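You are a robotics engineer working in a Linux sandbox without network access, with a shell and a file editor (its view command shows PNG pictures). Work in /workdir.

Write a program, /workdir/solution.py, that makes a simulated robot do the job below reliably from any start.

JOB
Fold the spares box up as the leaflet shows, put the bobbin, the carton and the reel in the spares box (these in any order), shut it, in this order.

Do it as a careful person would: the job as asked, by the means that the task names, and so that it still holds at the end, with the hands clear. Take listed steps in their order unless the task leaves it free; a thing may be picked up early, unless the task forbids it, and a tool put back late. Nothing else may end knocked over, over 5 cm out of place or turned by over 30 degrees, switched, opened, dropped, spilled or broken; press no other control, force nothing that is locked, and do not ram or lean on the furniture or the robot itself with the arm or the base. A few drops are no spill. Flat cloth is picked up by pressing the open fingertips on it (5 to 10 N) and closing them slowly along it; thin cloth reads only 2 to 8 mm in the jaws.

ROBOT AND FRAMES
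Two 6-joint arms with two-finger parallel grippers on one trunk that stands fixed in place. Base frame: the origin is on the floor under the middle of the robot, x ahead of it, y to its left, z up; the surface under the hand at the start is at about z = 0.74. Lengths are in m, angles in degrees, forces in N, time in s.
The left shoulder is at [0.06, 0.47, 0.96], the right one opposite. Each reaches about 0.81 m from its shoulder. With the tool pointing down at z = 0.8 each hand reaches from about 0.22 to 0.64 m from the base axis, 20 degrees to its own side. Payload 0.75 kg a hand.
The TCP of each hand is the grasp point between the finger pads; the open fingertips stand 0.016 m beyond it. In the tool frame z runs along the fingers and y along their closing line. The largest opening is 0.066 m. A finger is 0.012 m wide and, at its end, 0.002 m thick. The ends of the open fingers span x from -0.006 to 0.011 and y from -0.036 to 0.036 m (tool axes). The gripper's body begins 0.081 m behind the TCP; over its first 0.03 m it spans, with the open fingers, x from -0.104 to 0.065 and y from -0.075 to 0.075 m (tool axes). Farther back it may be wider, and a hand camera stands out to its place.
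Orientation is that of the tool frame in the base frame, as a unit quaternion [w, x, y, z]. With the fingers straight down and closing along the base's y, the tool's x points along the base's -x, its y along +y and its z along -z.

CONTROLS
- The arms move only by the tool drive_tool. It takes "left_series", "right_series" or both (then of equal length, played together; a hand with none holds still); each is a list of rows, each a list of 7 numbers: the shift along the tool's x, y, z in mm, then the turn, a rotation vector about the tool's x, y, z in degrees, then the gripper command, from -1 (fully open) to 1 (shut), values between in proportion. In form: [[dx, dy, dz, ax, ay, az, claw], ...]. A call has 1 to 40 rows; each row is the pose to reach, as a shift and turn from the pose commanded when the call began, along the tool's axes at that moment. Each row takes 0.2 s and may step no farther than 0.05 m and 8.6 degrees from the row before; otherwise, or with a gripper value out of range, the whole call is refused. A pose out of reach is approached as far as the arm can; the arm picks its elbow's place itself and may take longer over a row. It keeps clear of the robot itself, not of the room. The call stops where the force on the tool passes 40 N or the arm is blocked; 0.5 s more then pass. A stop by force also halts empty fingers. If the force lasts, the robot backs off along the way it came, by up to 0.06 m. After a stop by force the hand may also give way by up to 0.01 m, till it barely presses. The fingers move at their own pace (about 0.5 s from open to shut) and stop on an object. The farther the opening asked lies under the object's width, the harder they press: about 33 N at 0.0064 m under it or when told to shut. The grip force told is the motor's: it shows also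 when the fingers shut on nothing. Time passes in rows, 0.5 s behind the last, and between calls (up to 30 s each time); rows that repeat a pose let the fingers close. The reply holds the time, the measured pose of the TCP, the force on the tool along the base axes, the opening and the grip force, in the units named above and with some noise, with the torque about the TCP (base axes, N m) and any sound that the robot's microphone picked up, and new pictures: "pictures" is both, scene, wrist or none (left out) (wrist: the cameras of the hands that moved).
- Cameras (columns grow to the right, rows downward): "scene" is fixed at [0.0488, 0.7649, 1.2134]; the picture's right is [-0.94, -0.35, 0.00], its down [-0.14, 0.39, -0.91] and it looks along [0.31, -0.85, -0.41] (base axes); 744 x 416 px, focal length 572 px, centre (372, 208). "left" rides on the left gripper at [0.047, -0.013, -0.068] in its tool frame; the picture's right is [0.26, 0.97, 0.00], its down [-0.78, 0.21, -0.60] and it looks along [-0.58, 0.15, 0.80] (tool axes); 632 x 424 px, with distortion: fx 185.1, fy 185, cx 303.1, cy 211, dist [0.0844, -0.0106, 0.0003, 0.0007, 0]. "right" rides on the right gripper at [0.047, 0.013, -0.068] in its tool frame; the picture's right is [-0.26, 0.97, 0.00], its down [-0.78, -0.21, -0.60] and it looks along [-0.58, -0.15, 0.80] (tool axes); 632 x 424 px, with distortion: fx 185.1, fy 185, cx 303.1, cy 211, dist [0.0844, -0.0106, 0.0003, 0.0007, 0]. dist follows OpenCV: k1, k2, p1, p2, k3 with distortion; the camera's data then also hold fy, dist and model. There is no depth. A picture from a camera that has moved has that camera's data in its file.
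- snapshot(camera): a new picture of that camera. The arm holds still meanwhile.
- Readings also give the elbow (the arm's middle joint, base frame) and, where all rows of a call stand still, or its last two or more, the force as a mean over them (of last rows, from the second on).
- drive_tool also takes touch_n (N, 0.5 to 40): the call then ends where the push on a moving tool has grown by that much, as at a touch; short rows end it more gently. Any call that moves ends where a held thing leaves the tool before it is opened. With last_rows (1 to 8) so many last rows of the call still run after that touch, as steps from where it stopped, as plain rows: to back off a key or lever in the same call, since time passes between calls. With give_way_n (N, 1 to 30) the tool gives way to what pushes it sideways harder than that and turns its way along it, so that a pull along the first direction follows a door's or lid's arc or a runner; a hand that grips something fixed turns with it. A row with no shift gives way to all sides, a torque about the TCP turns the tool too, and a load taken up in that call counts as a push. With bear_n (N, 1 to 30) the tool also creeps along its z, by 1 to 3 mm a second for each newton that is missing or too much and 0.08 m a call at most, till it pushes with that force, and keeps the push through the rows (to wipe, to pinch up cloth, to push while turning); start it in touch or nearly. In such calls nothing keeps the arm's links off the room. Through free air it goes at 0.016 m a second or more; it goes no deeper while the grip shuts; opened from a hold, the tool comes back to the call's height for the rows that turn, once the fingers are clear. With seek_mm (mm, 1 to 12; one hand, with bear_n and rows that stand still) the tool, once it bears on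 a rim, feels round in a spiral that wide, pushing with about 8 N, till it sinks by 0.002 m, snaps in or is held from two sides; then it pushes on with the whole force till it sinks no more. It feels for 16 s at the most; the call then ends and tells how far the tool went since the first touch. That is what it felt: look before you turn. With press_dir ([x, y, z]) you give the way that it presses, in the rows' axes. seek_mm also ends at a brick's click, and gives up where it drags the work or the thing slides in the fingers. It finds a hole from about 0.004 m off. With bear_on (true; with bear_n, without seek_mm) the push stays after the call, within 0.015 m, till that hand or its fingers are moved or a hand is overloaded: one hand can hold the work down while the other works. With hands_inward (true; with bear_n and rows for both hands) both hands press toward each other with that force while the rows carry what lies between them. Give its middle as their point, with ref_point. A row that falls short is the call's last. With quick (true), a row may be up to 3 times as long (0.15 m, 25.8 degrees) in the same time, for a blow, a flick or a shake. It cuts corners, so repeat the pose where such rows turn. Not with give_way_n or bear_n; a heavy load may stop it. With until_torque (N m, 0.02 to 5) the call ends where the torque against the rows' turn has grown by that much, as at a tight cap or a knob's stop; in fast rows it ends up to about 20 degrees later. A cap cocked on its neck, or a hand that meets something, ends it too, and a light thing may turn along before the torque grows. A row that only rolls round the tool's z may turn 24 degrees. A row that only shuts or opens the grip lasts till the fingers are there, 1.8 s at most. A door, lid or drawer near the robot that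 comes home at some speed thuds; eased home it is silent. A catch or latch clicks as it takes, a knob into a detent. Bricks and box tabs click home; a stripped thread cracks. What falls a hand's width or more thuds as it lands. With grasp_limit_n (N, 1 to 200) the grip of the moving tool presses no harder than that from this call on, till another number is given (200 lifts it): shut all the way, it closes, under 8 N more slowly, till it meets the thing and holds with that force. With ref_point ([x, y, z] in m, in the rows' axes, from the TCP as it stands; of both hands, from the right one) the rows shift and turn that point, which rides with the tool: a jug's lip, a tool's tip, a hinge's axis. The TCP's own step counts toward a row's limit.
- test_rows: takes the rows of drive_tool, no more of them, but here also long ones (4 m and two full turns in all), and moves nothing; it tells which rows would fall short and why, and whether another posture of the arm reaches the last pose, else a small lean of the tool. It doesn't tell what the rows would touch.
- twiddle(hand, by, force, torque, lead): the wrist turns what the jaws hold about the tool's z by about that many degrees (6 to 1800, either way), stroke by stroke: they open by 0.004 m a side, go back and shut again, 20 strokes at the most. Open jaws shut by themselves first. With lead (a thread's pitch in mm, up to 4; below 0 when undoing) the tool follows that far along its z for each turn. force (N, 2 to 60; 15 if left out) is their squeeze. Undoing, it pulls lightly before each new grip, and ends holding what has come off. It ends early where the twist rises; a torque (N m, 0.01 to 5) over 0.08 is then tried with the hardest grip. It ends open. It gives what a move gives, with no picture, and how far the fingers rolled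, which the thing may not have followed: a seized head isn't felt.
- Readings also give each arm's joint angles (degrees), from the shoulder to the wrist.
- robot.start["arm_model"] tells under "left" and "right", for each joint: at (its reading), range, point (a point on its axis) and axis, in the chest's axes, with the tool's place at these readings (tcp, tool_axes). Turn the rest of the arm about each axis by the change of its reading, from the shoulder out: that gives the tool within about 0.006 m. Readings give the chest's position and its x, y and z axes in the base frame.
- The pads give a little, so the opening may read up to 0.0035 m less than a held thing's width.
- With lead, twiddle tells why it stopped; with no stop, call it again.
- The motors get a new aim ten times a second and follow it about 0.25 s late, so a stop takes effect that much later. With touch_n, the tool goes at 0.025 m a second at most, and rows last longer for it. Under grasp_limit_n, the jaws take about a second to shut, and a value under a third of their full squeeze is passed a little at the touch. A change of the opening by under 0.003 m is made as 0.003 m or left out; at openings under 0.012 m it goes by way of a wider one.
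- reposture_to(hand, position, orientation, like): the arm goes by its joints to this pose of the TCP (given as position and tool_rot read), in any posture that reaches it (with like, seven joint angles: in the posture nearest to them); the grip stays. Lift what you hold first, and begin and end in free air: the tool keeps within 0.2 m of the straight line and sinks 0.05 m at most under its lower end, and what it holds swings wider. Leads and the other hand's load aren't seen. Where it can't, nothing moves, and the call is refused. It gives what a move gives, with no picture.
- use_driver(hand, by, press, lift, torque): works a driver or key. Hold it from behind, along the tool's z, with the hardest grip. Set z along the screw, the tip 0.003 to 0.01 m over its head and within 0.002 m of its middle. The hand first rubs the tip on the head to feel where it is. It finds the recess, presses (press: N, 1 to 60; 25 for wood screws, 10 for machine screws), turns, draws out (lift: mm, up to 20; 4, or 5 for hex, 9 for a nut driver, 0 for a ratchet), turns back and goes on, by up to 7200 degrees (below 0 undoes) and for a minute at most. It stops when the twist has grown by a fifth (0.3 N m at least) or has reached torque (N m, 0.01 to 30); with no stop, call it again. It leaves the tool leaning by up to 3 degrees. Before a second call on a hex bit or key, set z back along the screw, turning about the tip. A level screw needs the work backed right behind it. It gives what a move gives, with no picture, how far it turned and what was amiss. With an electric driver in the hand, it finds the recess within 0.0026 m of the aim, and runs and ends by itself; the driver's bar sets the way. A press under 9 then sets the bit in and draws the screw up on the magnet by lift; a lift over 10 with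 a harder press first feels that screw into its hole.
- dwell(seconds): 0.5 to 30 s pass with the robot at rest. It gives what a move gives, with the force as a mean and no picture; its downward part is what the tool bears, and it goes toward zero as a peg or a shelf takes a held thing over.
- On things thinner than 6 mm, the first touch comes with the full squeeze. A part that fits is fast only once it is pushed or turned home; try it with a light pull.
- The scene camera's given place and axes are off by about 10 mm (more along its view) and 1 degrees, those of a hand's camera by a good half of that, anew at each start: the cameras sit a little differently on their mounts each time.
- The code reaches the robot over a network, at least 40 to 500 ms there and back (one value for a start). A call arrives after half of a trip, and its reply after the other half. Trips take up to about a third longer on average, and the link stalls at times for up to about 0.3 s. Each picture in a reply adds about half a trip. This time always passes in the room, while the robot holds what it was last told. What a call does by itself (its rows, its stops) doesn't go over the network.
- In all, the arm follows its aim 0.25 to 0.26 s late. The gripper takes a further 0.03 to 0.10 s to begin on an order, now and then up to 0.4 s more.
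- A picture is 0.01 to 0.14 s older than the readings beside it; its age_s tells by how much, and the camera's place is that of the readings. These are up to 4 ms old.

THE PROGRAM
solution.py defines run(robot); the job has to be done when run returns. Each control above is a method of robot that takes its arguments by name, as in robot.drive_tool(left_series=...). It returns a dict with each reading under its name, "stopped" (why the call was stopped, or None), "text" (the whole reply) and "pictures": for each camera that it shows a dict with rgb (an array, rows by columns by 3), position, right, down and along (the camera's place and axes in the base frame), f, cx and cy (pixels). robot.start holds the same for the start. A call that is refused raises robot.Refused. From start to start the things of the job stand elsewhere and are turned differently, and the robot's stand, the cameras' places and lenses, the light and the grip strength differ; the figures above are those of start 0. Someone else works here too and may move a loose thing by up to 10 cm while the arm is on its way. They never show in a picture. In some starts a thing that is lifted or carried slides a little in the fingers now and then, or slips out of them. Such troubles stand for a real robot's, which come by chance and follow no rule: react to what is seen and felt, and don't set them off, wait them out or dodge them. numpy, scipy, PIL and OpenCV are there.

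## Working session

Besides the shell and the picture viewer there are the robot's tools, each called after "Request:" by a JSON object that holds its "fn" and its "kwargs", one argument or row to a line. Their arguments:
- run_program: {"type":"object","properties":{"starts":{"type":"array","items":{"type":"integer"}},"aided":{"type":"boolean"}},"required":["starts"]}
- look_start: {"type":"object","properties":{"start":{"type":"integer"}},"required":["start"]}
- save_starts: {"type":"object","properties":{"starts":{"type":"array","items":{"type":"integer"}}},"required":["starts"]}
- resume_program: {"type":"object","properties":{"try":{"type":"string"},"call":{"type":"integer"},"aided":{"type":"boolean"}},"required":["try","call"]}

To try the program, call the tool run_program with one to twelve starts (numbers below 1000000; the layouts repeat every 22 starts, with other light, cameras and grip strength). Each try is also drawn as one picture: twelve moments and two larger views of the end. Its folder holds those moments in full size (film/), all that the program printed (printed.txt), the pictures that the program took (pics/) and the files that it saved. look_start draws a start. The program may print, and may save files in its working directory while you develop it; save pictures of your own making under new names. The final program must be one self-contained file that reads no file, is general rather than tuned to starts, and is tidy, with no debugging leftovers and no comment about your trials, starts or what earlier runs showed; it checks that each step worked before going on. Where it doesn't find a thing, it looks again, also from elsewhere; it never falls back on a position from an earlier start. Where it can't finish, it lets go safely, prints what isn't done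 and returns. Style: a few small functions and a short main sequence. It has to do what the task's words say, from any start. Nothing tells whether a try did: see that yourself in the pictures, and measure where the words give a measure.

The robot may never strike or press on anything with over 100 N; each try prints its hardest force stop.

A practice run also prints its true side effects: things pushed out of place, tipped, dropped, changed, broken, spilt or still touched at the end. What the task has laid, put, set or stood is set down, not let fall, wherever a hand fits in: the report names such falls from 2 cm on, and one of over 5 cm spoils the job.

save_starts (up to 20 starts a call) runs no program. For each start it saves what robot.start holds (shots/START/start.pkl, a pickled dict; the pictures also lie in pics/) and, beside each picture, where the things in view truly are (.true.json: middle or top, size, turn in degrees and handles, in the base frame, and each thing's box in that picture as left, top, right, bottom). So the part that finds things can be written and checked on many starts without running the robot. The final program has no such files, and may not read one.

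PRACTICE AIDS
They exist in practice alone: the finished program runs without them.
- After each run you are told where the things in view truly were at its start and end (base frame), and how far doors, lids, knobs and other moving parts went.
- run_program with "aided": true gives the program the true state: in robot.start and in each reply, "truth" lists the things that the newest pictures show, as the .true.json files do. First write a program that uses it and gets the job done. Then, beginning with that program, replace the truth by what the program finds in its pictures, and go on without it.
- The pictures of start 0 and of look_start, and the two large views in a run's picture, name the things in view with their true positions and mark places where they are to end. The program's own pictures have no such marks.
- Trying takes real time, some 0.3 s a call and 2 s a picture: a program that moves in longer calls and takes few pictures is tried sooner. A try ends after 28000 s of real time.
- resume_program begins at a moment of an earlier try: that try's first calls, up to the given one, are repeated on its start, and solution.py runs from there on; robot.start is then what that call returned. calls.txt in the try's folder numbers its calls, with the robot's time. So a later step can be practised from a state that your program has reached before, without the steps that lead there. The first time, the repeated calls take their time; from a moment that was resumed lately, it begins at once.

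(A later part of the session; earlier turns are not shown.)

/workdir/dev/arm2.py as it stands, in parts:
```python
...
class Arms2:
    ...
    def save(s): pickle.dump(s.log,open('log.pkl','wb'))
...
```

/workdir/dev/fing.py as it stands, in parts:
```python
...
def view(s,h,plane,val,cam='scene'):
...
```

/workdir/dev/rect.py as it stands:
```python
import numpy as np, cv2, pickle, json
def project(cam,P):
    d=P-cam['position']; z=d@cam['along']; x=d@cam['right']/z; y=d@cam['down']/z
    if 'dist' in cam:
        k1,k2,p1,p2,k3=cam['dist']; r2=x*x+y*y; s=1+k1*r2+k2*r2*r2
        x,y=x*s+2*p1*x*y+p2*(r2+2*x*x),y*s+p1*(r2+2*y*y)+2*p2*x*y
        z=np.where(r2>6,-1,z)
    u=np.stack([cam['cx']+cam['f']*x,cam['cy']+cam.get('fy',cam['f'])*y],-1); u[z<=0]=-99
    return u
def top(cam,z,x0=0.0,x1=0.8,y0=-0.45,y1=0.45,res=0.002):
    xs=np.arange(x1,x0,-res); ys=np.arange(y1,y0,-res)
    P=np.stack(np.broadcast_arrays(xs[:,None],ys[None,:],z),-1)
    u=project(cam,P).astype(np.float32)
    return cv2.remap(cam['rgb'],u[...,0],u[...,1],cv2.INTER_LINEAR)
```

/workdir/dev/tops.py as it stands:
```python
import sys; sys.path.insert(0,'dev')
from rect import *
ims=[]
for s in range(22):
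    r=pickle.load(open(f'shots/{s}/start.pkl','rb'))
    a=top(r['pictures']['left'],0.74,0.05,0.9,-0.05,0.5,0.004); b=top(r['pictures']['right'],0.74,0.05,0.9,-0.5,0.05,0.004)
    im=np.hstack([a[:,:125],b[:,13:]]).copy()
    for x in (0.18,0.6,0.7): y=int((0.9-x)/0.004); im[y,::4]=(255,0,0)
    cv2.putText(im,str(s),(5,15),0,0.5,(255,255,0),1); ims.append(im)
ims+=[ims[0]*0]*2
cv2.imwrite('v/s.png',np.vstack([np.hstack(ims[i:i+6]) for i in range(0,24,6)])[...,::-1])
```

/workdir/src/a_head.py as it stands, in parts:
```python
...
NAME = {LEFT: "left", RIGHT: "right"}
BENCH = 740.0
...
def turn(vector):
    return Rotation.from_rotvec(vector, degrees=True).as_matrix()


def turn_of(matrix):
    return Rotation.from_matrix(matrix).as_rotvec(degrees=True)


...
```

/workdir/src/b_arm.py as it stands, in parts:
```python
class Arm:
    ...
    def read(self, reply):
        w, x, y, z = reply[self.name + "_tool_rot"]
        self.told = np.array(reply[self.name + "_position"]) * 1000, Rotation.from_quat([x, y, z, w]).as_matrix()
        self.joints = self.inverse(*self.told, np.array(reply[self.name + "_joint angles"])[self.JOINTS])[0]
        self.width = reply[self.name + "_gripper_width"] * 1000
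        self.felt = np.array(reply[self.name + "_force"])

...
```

View /workdir/v/s.png

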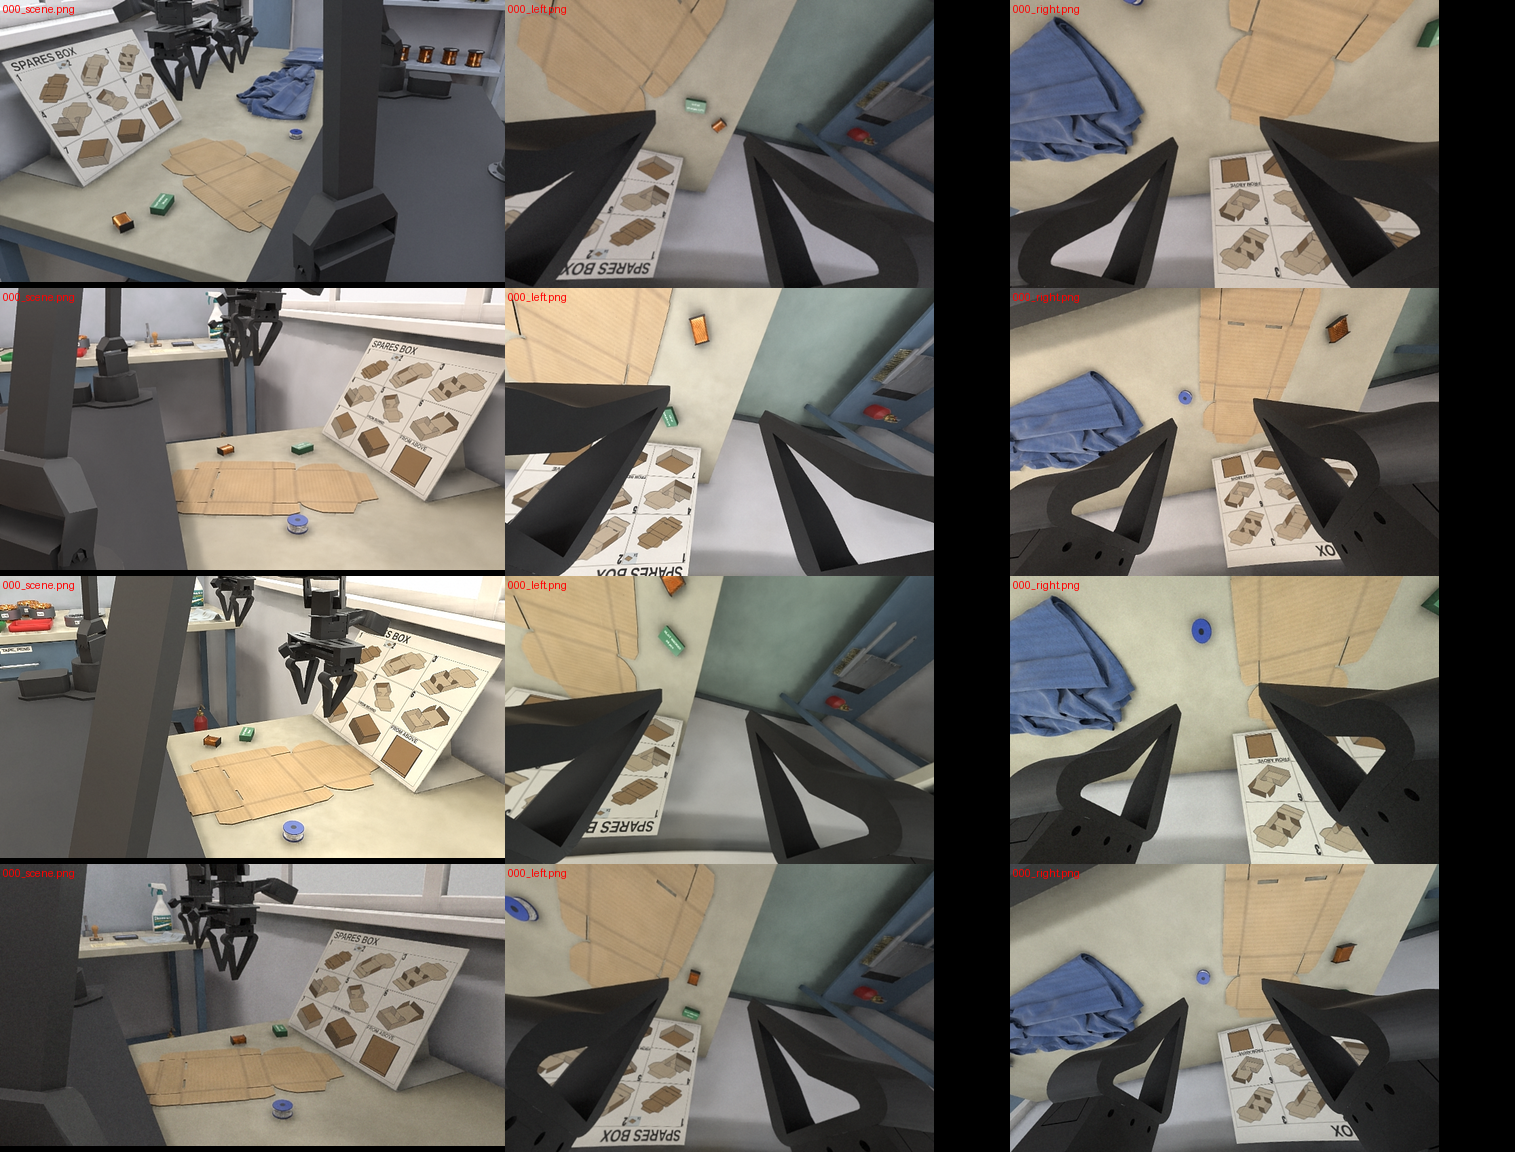

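```bash
cd /workdir && python3 dev/fit3.py 2>&1 | head -60; grep -H -i -E "slide|press" runs/0{06,07,08,09,1*,20}_start20/printed.txt | cut -c1-220 | head -30
```

```text
0
[ 1.06  0.29  0.19 -2.72 -1.47  0.77 -2.65 -5.56  2.1   0.23  0.69 -0.59  0.   -0.   -0.    0.    0.   -0.  ]
[-0.27 -0.18  0.41  0.55 -0.1   9.68 -5.18 11.76 -3.88 -0.6   0.    8.62 -0.   -0.    0.   -0.   -0.    0.  ]
[ 1.   -0.54  0.45  0.44]
[0.3943 0.3198 0.274  0.1493 0.0809 0.0716]
[[ 0.85 -0.03  0.09  0.34 -0.1   0.01]
 [ 0.42 -0.29  0.06  0.22  0.15  0.03]
 [ 0.49 -0.31 -0.19  0.13  0.03  0.  ]
 [ 0.46  0.07  0.03  0.    0.01 -0.1 ]
 [ 0.79  0.13 -1.13 -0.08  0.04 -0.14]
 [ 0.04  0.04  0.53  0.08  0.09 -0.05]
 [-0.33  0.34  0.42 -0.15  0.19  0.03]
 [-0.26 -0.32 -0.05 -0.05  0.02  0.09]
 [-0.37 -0.21 -0.3   0.05  0.07 -0.01]
 [-0.3   0.62 -0.   -0.1   0.03 -0.  ]
 [-0.03  0.35  0.18 -0.17  0.1   0.09]
 [ 0.25  0.49 -0.08 -0.18  0.12  0.09]
 [-0.31 -0.27 -0.    0.03  0.06 -0.01]
 [ 0.19 -0.28  0.17  0.48 -0.03 -0.05]
 [-0.6  -0.19  0.04  0.09 -0.03  0.16]
 [-0.68 -0.28  0.35 -0.04  0.1   0.07]
 [-0.02 -0.17 -0.17  0.27 -0.18  0.16]
 [-0.18 -0.08  0.15  0.01 -0.05  0.16]
 [ 1.1   0.78 -0.24 -0.35  0.12 -0.06]
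 [ 0.51  0.25  0.04 -0.08  0.12 -0.  ]
 [ 0.25  0.19 -0.16 -0.1   0.02 -0.01]
 [-0.06  0.23 -0.11 -0.07 -0.01  0.08]
 [ 0.22 -0.53 -0.14  0.08  0.01  0.07]
 [ 0.16 -0.09  0.2   0.05  0.11 -0.03]
 [-0.07  0.35  0.02  0.07  0.19  0.01]
 [-0.27  0.03 -0.02  0.13 -0.02 -0.03]
 [-0.14 -0.12 -0.04  0.04 -0.01 -0.01]
 [ 0.06 -0.06  0.14  0.01  0.04  0.05]
 [-0.    0.02  0.09  0.07  0.01 -0.02]
 [ 0.12 -0.16 -0.19  0.04  0.02 -0.01]
 [-0.27 -0.26 -0.21  0.03  0.05 -0.02]
 [ 0.17 -0.85  0.51 -0.05 -0.03 -0.06]
 [-0.14 -0.06  0.15 -0.04  0.02 -0.1 ]
 [-0.29 -0.16  0.08  0.07  0.05 -0.01]
 [-0.39  0.36  0.18 -0.14 -0.13 -0.1 ]
 [-0.35 -0.05  0.07  0.07 -0.08 -0.05]]
1
[ 1.08  0.76 -0.22 -2.72 -1.42 -1.24 -2.91 -3.97  1.75  0.22  0.69  1.44 -0.   -0.04  0.09 -0.07 -0.72  0.01]
[-0.28 -0.22  0.32  0.57 -0.12  9.78 -5.18 11.85 -3.89 -0.6   0.01  8.73 -0.    0.    0.03  0.08  0.31  0.03]
[ 1.   -0.45  0.42  0.43]
[0.3607 0.3141 0.307  0.1432 0.0782 0.0748]
runs/006_start20/printed.txt:2 press20 t=4.2 | l p=[ 1.6 37.1 32.6] e=[ 1.6 -0.9 -1.2] a=0.3 F=[0.5, -1.3, 1.8] w=0 | box [-1.  0.  1.] -101 0 {} 
runs/006_start20/printed.txt:3 press5 t=5.4 | l p=[-0.7 38.4 17.9] e=[-0.7  0.4 -1. ] a=0.4 F=[-3.8, 5.0, 5.0] w=0 | box [-1. -1.  1.] -101 0 {} 
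runs/006_start20/printed.txt:4 press-5 t=6.7 | l p=[ 2.8 34.4 17.4] e=[ 2.8 -3.6  8.5] a=1.1 F=[-6.6, 8.7, 14.1] w=0 | box [ 3. -4.  1.] -101 0 {} 
runs/006_start20/printed.txt:5 press-15 t=7.9 | l p=[ 7.7 30.3 17. ] e=[ 7.7 -7.7 18.2] a=2.1 F=[-7.1, 10.4, 20.5] w=0 | box [ 8. -8.  1.] -100 0 {} 
runs/006_start20/printed.txt:6 press-25 t=9.2 | l p=[10.5 27.3 17.1] e=[ 10.5 -10.7  28.3] a=2.9 F=[-9.8, 14.8, 27.9] w=0 | box [ 11. -12.   1.] -100 0 {} 
runs/006_start20/printed.txt:7 press-35 t=10.5 | l p=[13.1 23.2 19.6] e=[ 13.1 -14.8  40.8] a=4.0 F=[-0.7, -0.1, 0.6] w=0 | box [ 14. -14.   2.] -100 0 {} stopped in row 3 (left hand): the force on the tool passed its li
runs/007_start20/printed.txt:3 press5 t=5.2 | l p=[ 0.4 37.5 17.4] e=[ 0.4 -0.5 -0.4] a=0.2 F=[-1.1, 4.0, 12.4] w=0 | box [ 0. -1.  1.] -101 0 {} 
runs/007_start20/printed.txt:4 press10 t=6.4 | l p=[ 0.4 37.5 17.4] e=[ 0.4 -0.5 -0.5] a=0.2 F=[2.0, 0.2, 16.9] w=0 | box [ 0. -1.  1.] -101 0 {} 
runs/007_start20/printed.txt:5 press15 t=7.7 | l p=[ 0.4 37.5 17.2] e=[ 0.4 -0.5 -0.6] a=0.2 F=[4.8, -1.6, 24.2] w=0 | box [ 0. -1.  1.] -101 0 {} 
runs/015_start20/printed.txt:1 press r e=[-3 -1 -1] F=[-3 -7 19] w=65 l e=[1 0 0] F=[ 1 -1  3] w=0  
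runs/015_start20/printed.txt:2 slide r e=[ 9 -4  0] F=[10  8  8] w=66 box [9 1] -8 tilt0  
runs/019_start20/printed.txt:2 press l e=[1 2 0] F=[-5  7 18] w=0 r e=[ 0 -3 -1] F=[-1 -6 15] w=0  
runs/019_start20/printed.txt:3 slide l e=[ 0  1 -2] F=[ 3 -4 -5] w=0 r e=[4 1 1] F=[ 3  4 -2] w=0 box [15  0] -8 tilt0  
```

```bash
cd /workdir && cat runs/020_start20/printed.txt | cut -c1-200 | head -70; python3 dev/tops.py
```

```text
32 fly l e=[ 0  0 -1] F=[ 4 -5 -4] w=54 LS=80 LBE=79 
33 grip l e=[1 0 0] F=[-7  9  5] w=2 box [0 2] -0 tilt0 LFE=2 LS=90 
34 ear l e=[-3 -2  1] F=[ 1 -2 -3] w=2 box [0 2] -0 tilt0 LFE=153 LS=88 
35 ear off l e=[ 4  0 -1] F=[ 0  1 -4] w=30 LFE=83 LS=82 
36 up r e=[-2 -5 -9] F=[ 1  1 -3] w=0 box [-4 -1] -1 tilt0  
37 fly l e=[ 1 -2  0] F=[-9  3  1] w=0 r e=[0 1 0] F=[-5 -7  0] w=54 box [-3 -1] -1 tilt0 RS=80 
38 hold l e=[ 2 -1  1] F=[ 1  3 20] w=0 box [-3 -1] -1 tilt0  
39 grip r e=[ 0  1 -1] F=[-5 -9  2] w=2 RS=90 
40 ear r e=[ 6  1 -1] F=[-2 -3  2] w=2 RBE=152 RS=87 
41 ear off r e=[ 1  1 -3] F=[-1 -1 -4] w=30 RBE=82 RS=80 
42 fly r e=[ 0  0 -3] F=[ 2  6 -3] w=54  
43 grip r e=[0 0 0] F=[-3 -9  3] w=2 RS=90 
44 ear r e=[1 2 4] F=[-1 -6 -1] w=2 box [ 0 -1] 0 tilt1 RFE=155 RS=88 lid=2 BW=-2 
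45 ear off r e=[ 1  1 -1] F=[ 0  0 -4] w=30 box [ 0 -2] 0 tilt0 RFE=84 lid=0 RS=81 BW=0 
46 up l e=[-2  1 -5] F=[ 2 -2 -3] w=0 box [-5 -1] 1 tilt0  
47 fly l e=[ 0 -1 -3] F=[ 5 -3 -3] w=0 r e=[-1 -1  1] F=[ 3  5 -3] w=0 box [-4 -1] 1 tilt0  
48 fly l e=[ 1 -2  0] F=[-4  5  0] w=50 r e=[2 2 2] F=[-2 -7  0] w=50  
49 grip l e=[ 1 -2  1] F=[-4  6  2] w=2 r e=[2 1 1] F=[-3 -7  2] w=2 LS=90 RS=90 
50 tilt l e=[ 2 -2  2] F=[ 0 -2  4] w=2 r e=[1 2 2] F=[1 2 4] w=2 box [-11  -1] 0 tilt35 FW=34 WT=2 
51 level l e=[ 2 -1  2] F=[-5  6  3] w=2 r e=[3 2 2] F=[-4 -7  7] w=2 box [1 0] 0 tilt1 FW=13 
52 tilt l e=[2 1 2] F=[-8  7  5] w=2 r e=[3 0 1] F=[ -5 -10   1] w=2 box [10  0] -0 tilt31 LS=88 LBE=81 BW=29 FW=-1 WT=-1 
53 level l e=[-1 -1  1] F=[ 5 -6 -1] w=2 r e=[1 1 2] F=[ 4  8 -1] w=2 LS=90 LBE=79 FW=17 BW=8 WT=6 IW=5 
54 carry l e=[ 1 -1  1] F=[-6  7  4] w=2 r e=[1 2 1] F=[-4 -8  3] w=2 FW=1 WT=0 IW=1 
55 off l e=[ 1 -3 -1] F=[-1  2 -4] w=36 r e=[ 1  2 -1] F=[ 0 -1 -3] w=36 LS=82 RS=81 
56 fly l e=[ 0 -3  1] F=[-4  4  1] w=0 r e=[0 0 2] F=[ 3  4 -4] w=66  
57 hold l e=[ 0 -1  0] F=[ 1  1 21] w=0  
58 under r e=[0 0 2] F=[-2 -4  2] w=66  
59 raise r e=[1 1 1] F=[-1 -1 -4] w=66  
60 raise r e=[2 2 4] F=[-3 -3  1] w=66  
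61 over r e=[1 0 1] F=[-5 -4  3] w=66  
62 off r e=[3 1 1] F=[ 4  4 -3] w=66  
63 up r e=[4 1 2] F=[ 1  1 -3] w=66  
64 fly r e=[1 2 1] F=[-3 -6  0] w=0  
65 push r e=[ 1 -1 -1] F=[2 1 2] w=45  
66 roll r e=[ 0  0 -2] F=[1 1 2] w=48  
67 roll r e=[1 2 1] F=[1 1 2] w=24  
68 pinch r e=[ 1 -1 -2] F=[2 0 4] w=2 RFE=89 
69 off r e=[ 1  0 -1] F=[-1 -1 -3] w=30 RFE=84 
```

View /workdir/v/s.png

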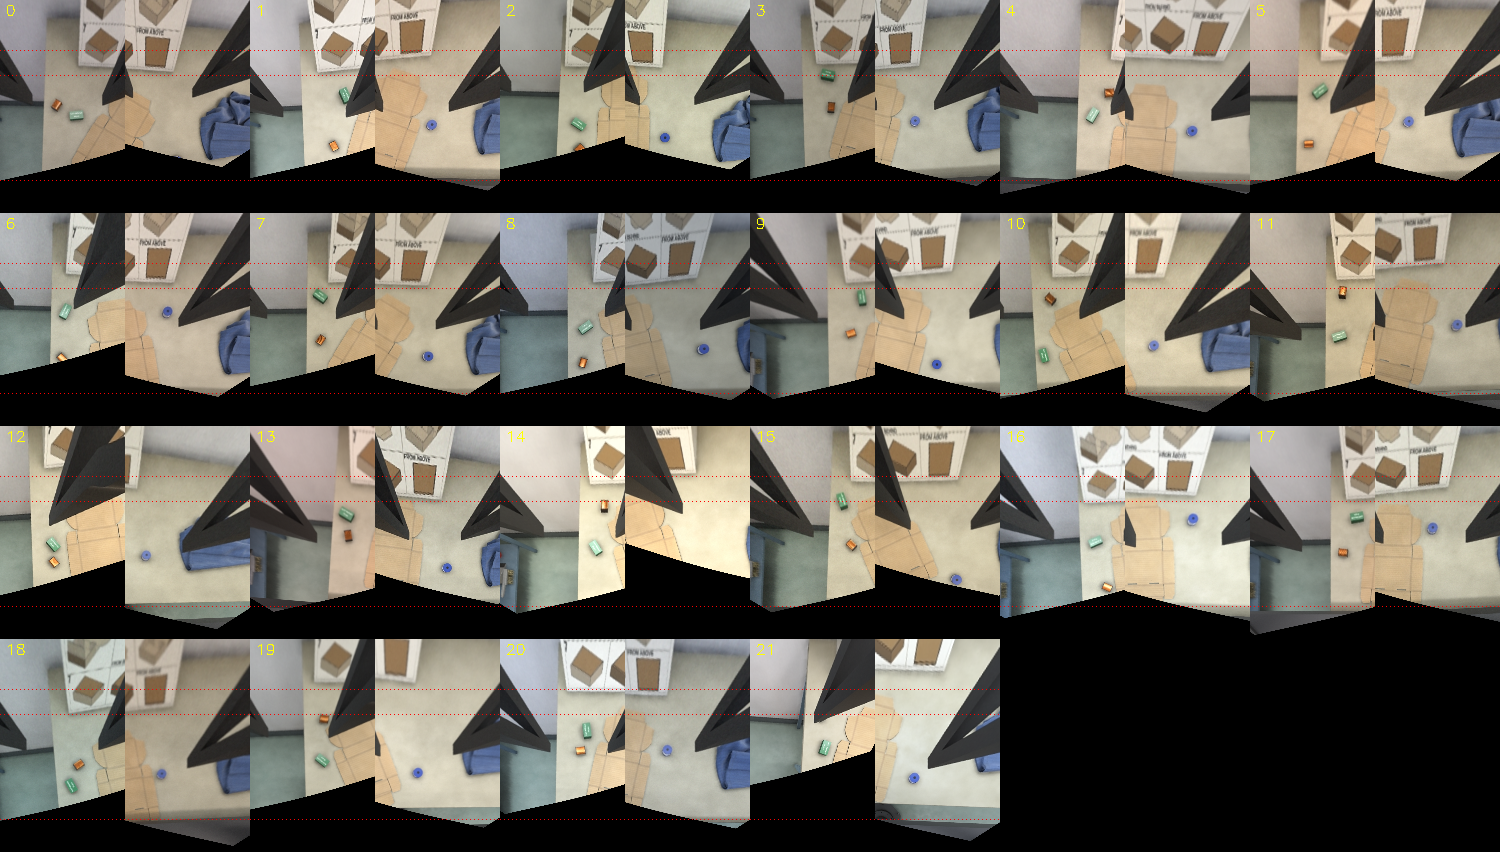

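```bash
cd /workdir && for r in runs/0*; do echo -n "$r $(ls $r/pics | grep -c png) $(ls $r/pics | grep -c true); "; done; echo; ls runs/037_start20 runs/037_start20/pics | head -30; cat runs/037_start20/pics/$(ls runs/037_start20/pics | grep left.json | head -1); head -5 runs/037_start20/calls.txt; python3 - <<'E'
import pickle
s=pickle.load(open('shots/20/start.pkl','rb'))
for k,v in s.items():
    if k=='pictures':
        print({a:(b if a!='rgb' else b.shape) for a,b in v['left'].items()})
    elif k!='text': print(k,v)
E
```

```text
runs/003_start12 3 0; runs/004_start2 14 0; runs/005_start20 39 0; runs/006_start20 14 0; runs/007_start20 9 0; runs/008_start20 13 0; runs/009_start20 4 0; runs/010_start20 3 0; runs/011_start20 3 0; runs/012_start20 4 0; runs/013_start20 1 0; runs/014_start20 1 0; runs/015_start20 4 0; runs/016_start20 0 0; runs/017_start20 3 0; runs/018_start20 0 0; runs/019_start20 3 0; runs/020_start20 0 0; runs/021_start20 2 0; runs/022_start20 2 0; runs/023_start20 4 0; runs/024_start20 4 0; runs/025_start20 5 0; runs/026_start20 5 0; runs/027_start20 5 0; runs/028_start20 3 0; runs/029_start20 19 0; runs/030_start20 12 0; runs/031_start20 16 0; runs/032_start20 28 0; runs/033_start20 38 0; runs/034_start20 3 0; runs/035_start20 12 0; runs/036_start20 36 0; runs/037_start20 35 0; 
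runs/037_start20:
calls.txt
film
film.png
log.pkl
pics
printed.txt
solution.py

runs/037_start20/pics:
172_scene.json
172_scene.png
187_right.json
187_right.png
187_scene.json
187_scene.png
188_left.json
188_left.png
188_scene.json
188_scene.png
191_scene.json
191_scene.png
192_scene.json
192_scene.png
193_scene.json
193_scene.png
194_scene.json
194_scene.png
195_left.json
195_left.png
{"position": [0.28, 0.1375, 0.8595], "right": [0.9693, 0.2116, -0.1251], "down": [0.1985, -0.374, 0.9059], "along": [0.1449, -0.903, -0.4045], "f": 185.1, "cx": 303.1, "cy": 211.0, "fy": 185.0, "dist": [0.0844, -0.0106, 0.0003, 0.0007, 0], "model": "radial", "age_s": 0.041}1 2.2 s drive_tool
2 3.9 s drive_tool
3 6.0 s drive_tool
4 7.0 s drive_tool
5 8.5 s drive_tool
stopped None
time_s 0.0
left_position [0.3786, 0.1763, 0.9755]
left_tool_rot [-0.005, 0.0, 1.0, 0.005]
left_force [0.1, 0.2, -1.1]
left_moment [0.01, -0.01, 0.05]
left_gripper_width 0.0659
left_grasp_force 0.0
left_joint angles [42.6, 16.3, 0.0, 84.4, 0.1, 80.1, 42.5]
left_elbow [0.164, 0.3739, 1.2311]
right_position [0.3347, -0.1154, 1.0235]
right_tool_rot [-0.003, -0.002, 1.0, -0.004]
right_force [-1.0, 0.4, 0.0]
right_moment [-0.01, 0.02, 0.0]
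right_gripper_width 0.0659
right_grasp_force 0.1
right_joint angles [52.2, 18.4, 0.0, 72.2, 0.1, 90.2, 52.0]
right_elbow [0.1529, -0.3511, 1.2258]
chest position [-0.0001, -0.0002, 0.9598]
chest axes [[1.0, 0.0, 0.0], [0.0, 1.0, 0.0], [0.0, 0.0, 1.0]]
{'position': array([0.3325, 0.1631, 1.0437]), 'right': array([-0.2557,  0.9667,  0.011 ]), 'down': array([0.7823, 0.2003, 0.5898]), 'along': array([ 0.5679,  0.1595, -0.8075]), 'f': 185.1, 'cx': 303.1, 'cy': 211.0, 'fy': 185.0, 'dist': array([ 0.0844, -0.0106,  0.0003,  0.0007,  0.    ]), 'model': 'radial', 'age_s': 0.014, 'rgb': (424, 632, 3)}
arm_model {'left': {'at': [42.6, 16.32, 0.0, 84.44, 0.12, 80.07, 42.5], 'range': [[-175.0, 175.0], [-104.0, 70.0], [0.0, 0.0], [2.0, 178.0], [-175.0, 175.0], [-105.0, 126.0], [-175.0, 175.0]], 'point': [[0.06, 0.47, -0.048], [0.06, 0.47, 0.0], [0.06, 0.47, 0.0], [0.1641, 0.3742, 0.2712], [0.3087, 0.2412, 0.2338], [0.381, 0.1747, 0.2152], [0.3798, 0.1756, 0.1104]], 'axis': [[0.0, 0.0, -1.0], [0.6769, 0.736, 0.0], [0.0, 0.0, 0.0], [0.6769, 0.736, 0.0], [-0.7231, 0.665, 0.1867], [0.6766, 0.7363, -0.0021], [0.0121, -0.0083, 0.9999]], 'slides': [False, False, False, False, False, False, False], 'tcp': [0.3787, 0.1764, 0.0154], 'tool_axes': [[-0.9999, 0.0006, 0.0113], [0.0007, 1.0, 0.0083], [-0.0113, 0.0083, -0.9999]]}, 'right': {'at': [52.2, 18.36, 0.0, 72.16, 0.09, 90.16, 52.0], 'range': [[-175.0, 175.0], [-104.0, 70.0], [0.0, 0.0], [2.0, 178.0], [-175.0, 175.0], [-105.0, 126.0], [-175.0, 175.0]], 'point': [[0.06, -0.47, -0.0481], [0.06, -0.47, 0.0], [0.06, -0.47, 0.0], [0.1525, -0.3507, 0.266], [0.2751, -0.1926, 0.2642], [0.3364, -0.1136, 0.2633], [0.3355, -0.1145, 0.1585]], 'axis': [[0.0, 0.0, 1.0], [-0.7902, 0.6128, 0.0], [0.0, 0.0, 0.0], [-0.7902, 0.6128, 0.0], [0.6128, 0.7902, -0.009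], [-0.7902, 0.6128, 0.0015], [-0.0085, -0.0084, -0.9999]], 'slides': [False, False, False, False, False, False, False], 'tcp': [0.3348, -0.1153, 0.0635], 'tool_axes': [[-1.0, -0.0028, 0.0077], [-0.0029, 1.0, -0.0084], [-0.0077, -0.0084, -0.9999]]}}ls: cannot access 'runs/016_start20/pics': No such file or directory
ls: cannot access 'runs/016_start20/pics': No such file or directory
ls: cannot access 'runs/018_start20/pics': No such file or directory
ls: cannot access 'runs/018_start20/pics': No such file or directory
ls: cannot access 'runs/020_start20/pics': No such file or directory
ls: cannot access 'runs/020_start20/pics': No such file or directory
```

```bash
cd /workdir && cat > dev/t1.py <<'E'
import cv2,numpy as np,sys,glob
from PIL import Image
fs=['shots/14/pics/000_left.png','shots/14/pics/000_right.png','shots/13/pics/000_left.png','shots/8/pics/000_right.png']+sorted(glob.glob('runs/037_start20/pics/*_left.png'))[0:8:3]+sorted(glob.glob('runs/037_start20/pics/*_right.png'))[:1]
rows=[]
for f in fs:
    im=np.array(Image.open(f).convert('RGB')); g=cv2.GaussianBlur(im.astype(np.float32),(0,0),.8)+8
    a=np.log(g[...,0]/g[...,2]); b=np.log(g[...,0]/g[...,1])
    v=lambda m,lo,hi:cv2.applyColorMap(np.uint8(np.clip((m-lo)/(hi-lo),0,1)*255),cv2.COLORMAP_TURBO)[...,::-1]
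    rows.append(cv2.resize(np.hstack([im,v(a,-.2,.9),v(b,-.1,.35)]),None,fx=.45,fy=.45,interpolation=cv2.INTER_AREA))
Image.fromarray(np.hstack([np.vstack(rows[:4]),np.vstack(rows[4:8])])).save('v/s.png')
E
python3 dev/t1.py
```

```text
(no output)
```

View /workdir/v/s.png

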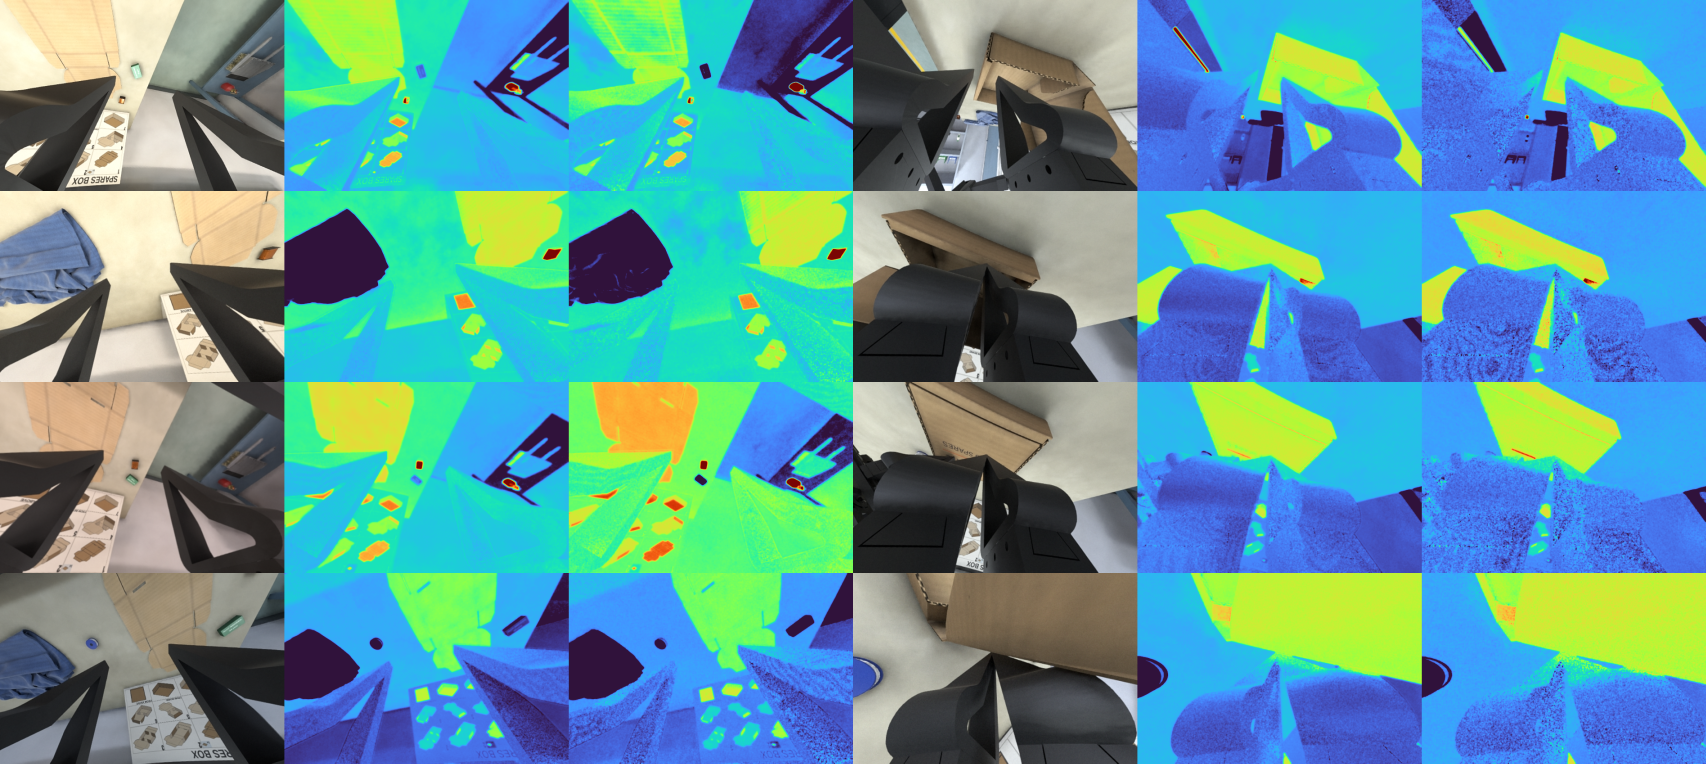

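```bash
cd /workdir && cat > src/c_box.py <<'E'
def blank():
    """The panels of the flat blank: parent, direction from the hinge and outline, which begins on the hinge.

    The box's own frame has its origin in the middle of the floor, u toward the lid and v to the left.
    """
    def whole(*half):
        return [*half, *((u, -v) for u, v in half[::-1])]

    table = {
        "floor": (None, X, whole((-66.4, 76.3), (66.6, 76.3))),
        "front wall": ("floor", -X, whole((-66.4, 77.5), (-112, 77.5))),
        "wall top": ("front wall", -X, whole((-112, 73.5), (-118.5, 73.5))),
        "inner wall": ("wall top", -X, whole((-118.5, 73.4), (-161.2, 70.6))),
        "back wall": ("floor", X, whole((66.6, 76.4), (112, 76.4))),
        "lid": ("back wall", X, whole((112, 72.6), (235, 72.6))),
        "flap": ("lid", X, whole((235, 67.7), (271.7, 55.4))),
    }
    for s, name in NAME.items():
        for part, parent, out, outline in (
                (" side", "floor", Y, [(-63.2, 76.3), (63.2, 76.3), (63.2, 121.3), (-63.2, 121.3)]),
                (" front ear", name + " side", -X, [(-63.2, 79.9), (-121.9, 79.7), (-121.9, 109.2), (-102, 119.3), (-63.2, 119.3)]),
                (" back ear", name + " side", X, [(63.2, 79.9), (115.6, 79.9), (115.6, 109.6), (95.3, 119.6), (63.2, 119.6)]),
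                (" wing", "lid", Y, [(117.8, 72), (119.3, 79), (125, 87.9), (138.3, 98.6), (158.2, 109), (213.9, 109), (228.4, 72)]),
                (" tab", "inner wall", -X, [(-161.2, 25.5), (-164.2, 26), (-164.2, 59.8), (-161.2, 60.2)])):
            table[name + part] = parent, out * [1, s, 1], [(u, s * v) for u, v in outline]
    return table


class Panel:
    """A panel's hinge, and points along both rims of its board."""

    def __init__(self, parent, out, outline):
        self.parent, self.axis, self.pivot = parent, np.cross(out, Z), np.array([*outline[0], 1.5])
        corners = np.array(outline, float)
        rim = np.vstack([np.linspace(a, b, int(np.linalg.norm(b - a) / 10) + 1, endpoint=False)
                         for a, b in zip(corners, np.roll(corners, -1, 0))])
        self.points = np.vstack([np.c_[rim, np.full(len(rim), z)] for z in (0.0, 3.0)])


PANELS = {name: Panel(*entry) for name, entry in blank().items()}
HINGES = [name for name in PANELS if name != "floor" and "tab" not in name]


class Box:
    """Where the box lies, and how far each of its creases is folded."""

    def __init__(self, place, axes, angles):
        self.place, self.axes, self.angles = np.array(place, float), axes, dict(angles)

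    @staticmethod
    def lying(x, y, yaw, angles=()):
        return Box([x, y, BENCH], turn(Z * yaw), angles)

    @property
    def yaw(self):
        return turn_of(self.axes)[2]

    def folded(self, angles):
        return Box(self.place, self.axes, {**self.angles, **angles})

    def changed(self, step):
        """The box after a shift, a turn and a change of each hinge's angle."""
        angles = {name: self.angles.get(name, 0) + change for name, change in zip(HINGES, step[6:])}
        return Box(self.place + step[:3], turn(step[3:6]) @ self.axes, angles)

    def frames(self):
        frames = {None: (self.axes, self.place)}
        folds = turn([panel.axis * self.angles.get(name, 0) for name, panel in PANELS.items()])
        for (name, panel), fold in zip(PANELS.items(), folds):
            R, t = frames[panel.parent]
            frames[name] = R @ fold, t + R @ (panel.pivot - fold @ panel.pivot)
        return frames

    def solids(self):
        frames = self.frames()
        return {name: panel.points @ frames[name][0].T + frames[name][1] for name, panel in PANELS.items()}

    def motions(self, name, points, frames):
        """How points of a panel move with each number of a step."""
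        motions = np.zeros((len(points), 6 + len(HINGES), 3))
        motions[:, :3] = np.eye(3)
        motions[:, 3:6] = np.radians(np.cross(np.eye(3), (points - self.place)[:, None]))
        while name:
            panel, (R, t) = PANELS[name], frames[name]
            if name in HINGES:
                motions[:, 6 + HINGES.index(name)] = np.radians(np.cross(R @ panel.axis, points - R @ panel.pivot - t))
            name = panel.parent
        return motions
E
cat > src/d_view.py <<'E'
class View:
    """A hand camera's picture without its distortion, and where it was taken from."""

    def __init__(self, picture):
        self.place = np.array(picture["position"]) * 1000
        self.axes = turn(turn_of(np.column_stack([picture["right"], picture["down"], picture["along"]])))
        self.focal = np.array([picture["f"], picture.get("fy", picture["f"])])
        self.centre = np.array([picture["cx"], picture["cy"]])
        K = np.array([[self.focal[0], 0, self.centre[0]], [0, self.focal[1], self.centre[1]], [0, 0, 1]])
        lens = np.array(picture.get("dist", np.zeros(5)), float)
        rgb = cv2.undistort(np.ascontiguousarray(picture["rgb"]), K, lens).astype(np.float32)
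        self.inside = cv2.erode(np.uint8(rgb.max(2) > 0), np.ones((7, 7)), borderValue=0) > 0
        self.log = np.log(cv2.GaussianBlur(rgb, (0, 0), 0.8) + 8)

    def balance(self, bench):
        """Sorts the pixels by their colour relative to the bench's."""
        self.colour = self.log - np.float32(bench)
        self.tint = self.colour @ np.float32([2, -1, -1])
        self.ground = (self.inside & (self.colour.mean(2) > -0.75) & (self.tint < 0.2)).astype(np.float32)
        self.card = (self.inside & (self.tint >= 0.2)).astype(np.float32)
        return self

    def local(self, points):
        return (points - self.place) @ self.axes

    def pixels(self, points):
        local = self.local(points)
        return self.centre + self.focal * local[..., :2] / np.maximum(local[..., 2:], 1e-3)

    def sample(self, image, pixels):
        return cv2.remap(image, np.float32(pixels).clip(-99, 999), None, cv2.INTER_LINEAR)

    def hull(self, points):
        """Those points of a convex body that make its outline."""
        local = self.local(points)
        points = points[np.abs(local[:, :2]).max(1) < 3 * local[:, 2]]
        if len(points) < 3:
            return points[:0]
        return points[cv2.convexHull(np.float32(self.pixels(points)), returnPoints=False)[:, 0]]

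    def cover(self, hulls):
        mask = np.zeros(self.inside.shape, np.uint8)
        for hull in hulls:
            if len(hull):
                cv2.fillConvexPoly(mask, np.int32(np.round(self.pixels(hull) * 16)), 1, shift=4)
        return mask

    def agreement(self, box):
        """Card less ground within the box's outline, in pixels."""
        mask = self.cover(self.hull(points) for points in box.solids().values())
        return (cv2.mean(self.card, mask)[0] - cv2.mean(self.ground, mask)[0]) * cv2.countNonZero(mask)

    def edges(self, box, reach):
        """Along the box's outline: how far off the card's edge is seen, and how a step would move the outline."""
        hulls = {name: self.hull(points) for name, points in box.solids().items()}
        names, points, normals = [], [], []
        for name, hull in hulls.items():
            corners = self.pixels(hull)
            sides = np.roll(corners, -1, 0) - corners
            ends = np.cumsum(np.linalg.norm(sides, axis=1))
            if len(hull) > 2:
                at = np.interp(np.arange(2, ends[-1], 4), np.r_[0, ends], np.arange(len(ends) + 1))
                index = at.astype(int)
                points.append(hull[index] + (np.roll(hull, -1, 0) - hull)[index] * (at % 1)[:, None])
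                normals.append(sides[index, ::-1] * [1, -1] / np.linalg.norm(sides[index], axis=1)[:, None])
                names += [name] * len(at)
        if not names:
            return np.zeros(0), np.zeros((0, 6 + len(HINGES)))
        names, points, normals = np.array(names), np.vstack(points), np.vstack(normals)
        along = np.arange(-reach - 3, reach + 4)
        lines = self.pixels(points)[:, None] + along[:, None] * normals[:, None]
        cover = self.sample(self.cover(hulls.values()), lines)
        free = ~cover[:, (along >= 2) & (along <= 5)].any(1)
        card, ground, tint = (self.sample(image, lines) for image in (self.card, self.ground, self.tint))
        found = (card[:, :-6] > 0.5) & (ground[:, 5:-1] > 0.5) & (ground[:, 6:] > 0.5)
        drop = tint[:, 2:-4] - tint[:, 4:-2]
        best = (found * drop * np.exp(-(along[3:-3] / reach) ** 2)).argmax(1).clip(1, 2 * reach - 1)
        before, peak, after = (drop[np.arange(len(best)), best + k] for k in (-1, 0, 1))
        keep = free & found[np.arange(len(best)), best] & (peak > 0.06) & (peak >= np.maximum(before, after))
        misses = best - reach + 0.5 * (before - after) / np.minimum(before - 2 * peak + after, -1e-6)
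        names, points, normals = names[keep], points[keep], normals[keep] * self.focal
        local = self.local(points)
        pull = np.c_[normals, -(normals * local[:, :2]).sum(1) / local[:, 2]] / local[:, 2:] @ self.axes.T
        slopes, frames = np.zeros((len(points), 6 + len(HINGES))), box.frames()
        for name in set(names):
            own = names == name
            slopes[own] = np.einsum("ijk,ik->ij", box.motions(name, points[own], frames), pull[own])
        return misses[keep], slopes


def fit(views, box, doubt, reaches=(20, 14, 9, 6, 4, 3, 3)):
    """Moves the box, by about as much as is in doubt, until its outline lies on the card's edges.

    Gives the box, the number of edge points that agree, and how well they fix each number of a step.
    """
    total, prior = np.zeros(len(doubt)), np.diag(1 / np.maximum(doubt, 1e-3) ** 2)
    for reach in reaches:
        misses, slopes = map(np.concatenate, zip(*(view.edges(box, reach) for view in views)))
        step, scale = np.zeros(len(doubt)), max(1.0, reach / 4)
        for width in (3 * scale, 2 * scale, scale, scale):
            weights = 0.1 / scale ** 2 / (1 + ((misses - slopes @ step) / width) ** 2)
            known = slopes.T @ (slopes * weights[:, None])
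            step = np.linalg.solve(known + prior, slopes.T @ (weights * misses) - prior @ total)
        box, total = box.changed(step), total + step
    return box, int((np.abs(misses - slopes @ step) < 1.5).sum()), known
E
cat > dev/v0.py <<'E'
import sys,pickle,json,glob,time,os
from PIL import Image
for f in ('a_head','b_arm','c_box','d_view'): exec(open(f'/workdir/src/{f}.py').read())
np.set_printoptions(precision=2, suppress=True, linewidth=170)
def draw(v,box,scale=1,extra=None):
    im=np.uint8(np.clip((np.exp(v.log)-8),0,255)).copy()
    im=cv2.resize(im,None,fx=scale,fy=scale,interpolation=cv2.INTER_CUBIC if scale>1 else cv2.INTER_AREA)
    for b,col in ((extra,(0,255,255)),(box,(255,0,0))):
        if b is None: continue
        for p in b.solids().values():
            h=v.hull(p)
            if len(h): cv2.polylines(im,[np.int32(((v.pixels(h)+.5)*scale-.5)*16)],True,col,1,cv2.LINE_AA,4)
    return im
def grid(ims,cols,out='/workdir/v/s.png'):
    ims=list(ims)+[ims[0]*0]*(-len(ims)%cols)
    Image.fromarray(np.vstack([np.hstack(ims[i:i+cols]) for i in range(0,len(ims),cols)])).save(out)
E
cat > dev/t2.py <<'E'
exec(open('dev/v0.py').read())
log=pickle.load(open('runs/005_start20/log.pkl','rb')); L=[(t,r) for t,r,c in log if t]
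cams=pickle.load(open('dev/cams.pkl','rb'))
box=Box.lying(359,26,-11); doubt=np.r_[20,20,20,4,4,4,np.zeros(len(HINGES))]
ims=[]; out=[]
for (t,r),c in zip(L,cams):
    v=View(r['pictures'][t]); m=v.cover(v.hull(p) for p in box.solids().values())
    ring=(cv2.dilate(m,np.ones((61,61)))>0)&(cv2.dilate(m,np.ones((31,31)))==0)&v.inside; px=v.log[ring]; px=px[px.mean(1)>px.mean(1).max()-.5]
    b=np.median(px,0); v.balance(b)
    t0=time.time(); f,n,K=fit([v],box,doubt,(30,25,20,14,9,6,4,3,3)); dt=time.time()-t0
    cp=f.axes.T@(v.place-f.place); cR=f.axes.T@v.axes
    print(t,b,n,round(dt,2),cp-c['position']*1000,turn_of(cR@np.c_[c['right'],c['down'],c['along']].T))
    ims.append(draw(v,f,.5))
grid(ims[::2],4)
E
python3 dev/t2.py
```

```text
right [5.31 5.32 5.25] 134 0.08 [ 0.93  0.05 -0.75] [ 0.06  0.14 -0.02]
right [5.26 5.26 5.19] 150 0.06 [ 0.15  0.27 -0.51] [0.06 0.06 0.05]
right [5.24 5.24 5.18] 158 0.07 [ 0.69  0.93 -0.17] [-0.09  0.13  0.01]
right [5.23 5.23 5.17] 193 0.06 [ 0.63  0.68 -0.51] [-0.02  0.05  0.01]
right [5.21 5.21 5.14] 199 0.07 [ 0.39  0.43 -0.79] [ 0.06  0.01 -0.02]
right [5.18 5.18 5.12] 134 0.06 [ 1.14  0.53 -0.56] [-0.02  0.23 -0.07]
right [5.1  5.11 5.07] 115 0.07 [ 0.93  0.73 -0.13] [-0.11  0.16  0.07]
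right [5.03 5.07 5.04] 104 0.07 [ 1.94  1.19 -0.57] [-0.37  0.49 -0.02]
right [5.11 5.11 5.03] 55 0.07 [20.79 -1.06 -5.61] [-0.33  1.26 -0.49]
right [5.14 5.15 5.1 ] 97 0.08 [ 7.11 -8.85 -8.17] [ 1.24  2.92 -2.04]
right [5.11 5.12 5.07] 105 0.09 [ 1.66  0.96 -0.47] [-0.26  0.37 -0.1 ]
right [5.15 5.15 5.1 ] 92 0.08 [ 2.39  0.09 -1.52] [-0.04  0.66 -0.28]
right [5.16 5.16 5.09] 79 0.07 [20.35  1.27 -8.5 ] [-1.64  2.39 -0.88]
right [5.23 5.23 5.17] 78 0.09 [ 5.21 -0.85 -1.94] [-0.01  1.35 -0.8 ]
right [5.26 5.26 5.19] 163 0.08 [-0.1   0.1  -0.41] [0.05 0.01 0.07]
right [5.24 5.24 5.18] 169 0.07 [ 0.18  0.2  -0.31] [0.01 0.06 0.03]
right [5.34 5.34 5.27] 169 0.06 [-0.75 -0.48 -0.65] [ 0.   -0.03 -0.06]
right [5.19 5.2  5.14] 225 0.06 [-0.4  -0.22 -0.85] [ 0.04 -0.01 -0.04]
left [5.31 5.32 5.23] 110 0.07 [-0.31  1.02 -0.48] [-0.11  0.07  0.2 ]
left [5.32 5.33 5.25] 144 0.06 [ 0.3   0.08 -0.8 ] [0.04 0.14 0.12]
left [5.28 5.28 5.2 ] 169 0.06 [-1.    0.07 -1.17] [-0.05 -0.04  0.02]
left [5.33 5.33 5.26] 129 0.06 [-1.24 -0.67 -0.33] [-0.02 -0.05  0.04]
left [5.37 5.37 5.28] 188 0.07 [-0.87 -1.78  0.12] [0.2  0.04 0.02]
left [5.34 5.34 5.27] 111 0.07 [-0.51 -0.45 -0.45] [-0.06  0.11 -0.03]
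left [5.29 5.29 5.22] 114 0.08 [-1.25 -2.15  0.98] [ 0.4  -0.38 -0.22]
left [5.31 5.31 5.24] 131 0.09 [-1.1  -0.31 -0.41] [-0.05 -0.08  0.07]
left [5.19 5.19 5.11] 124 0.08 [-0.65 -0.03 -0.75] [-0.14  0.03  0.  ]
left [5.33 5.33 5.25] 117 0.07 [-0.89 -0.7  -0.03] [ 0.05 -0.1   0.  ]
left [5.3  5.3  5.22] 135 0.08 [-0.71 -0.21 -0.64] [-0.06  0.02  0.03]
left [5.23 5.23 5.16] 117 0.07 [-1.06 -0.03 -0.73] [-0.16 -0.06 -0.01]
left [5.2  5.21 5.13] 114 0.08 [-1.57  0.1  -0.66] [-0.18 -0.14  0.08]
left [5.32 5.32 5.24] 104 0.08 [-0.7  -0.87 -0.55] [ 0.24 -0.01  0.04]
left [5.29 5.29 5.21] 161 0.08 [-0.42  0.4  -0.82] [-0.09  0.03 -0.  ]
left [5.34 5.35 5.28] 149 0.07 [-0.1  -0.05 -0.45] [0.06 0.11 0.14]
left [5.35 5.35 5.28] 147 0.06 [ 0.38  0.63 -0.65] [-0.06 -0.01  0.13]
left [5.26 5.26 5.18] 191 0.07 [-0.05  0.25 -0.63] [-0.   -0.08  0.1 ]
```

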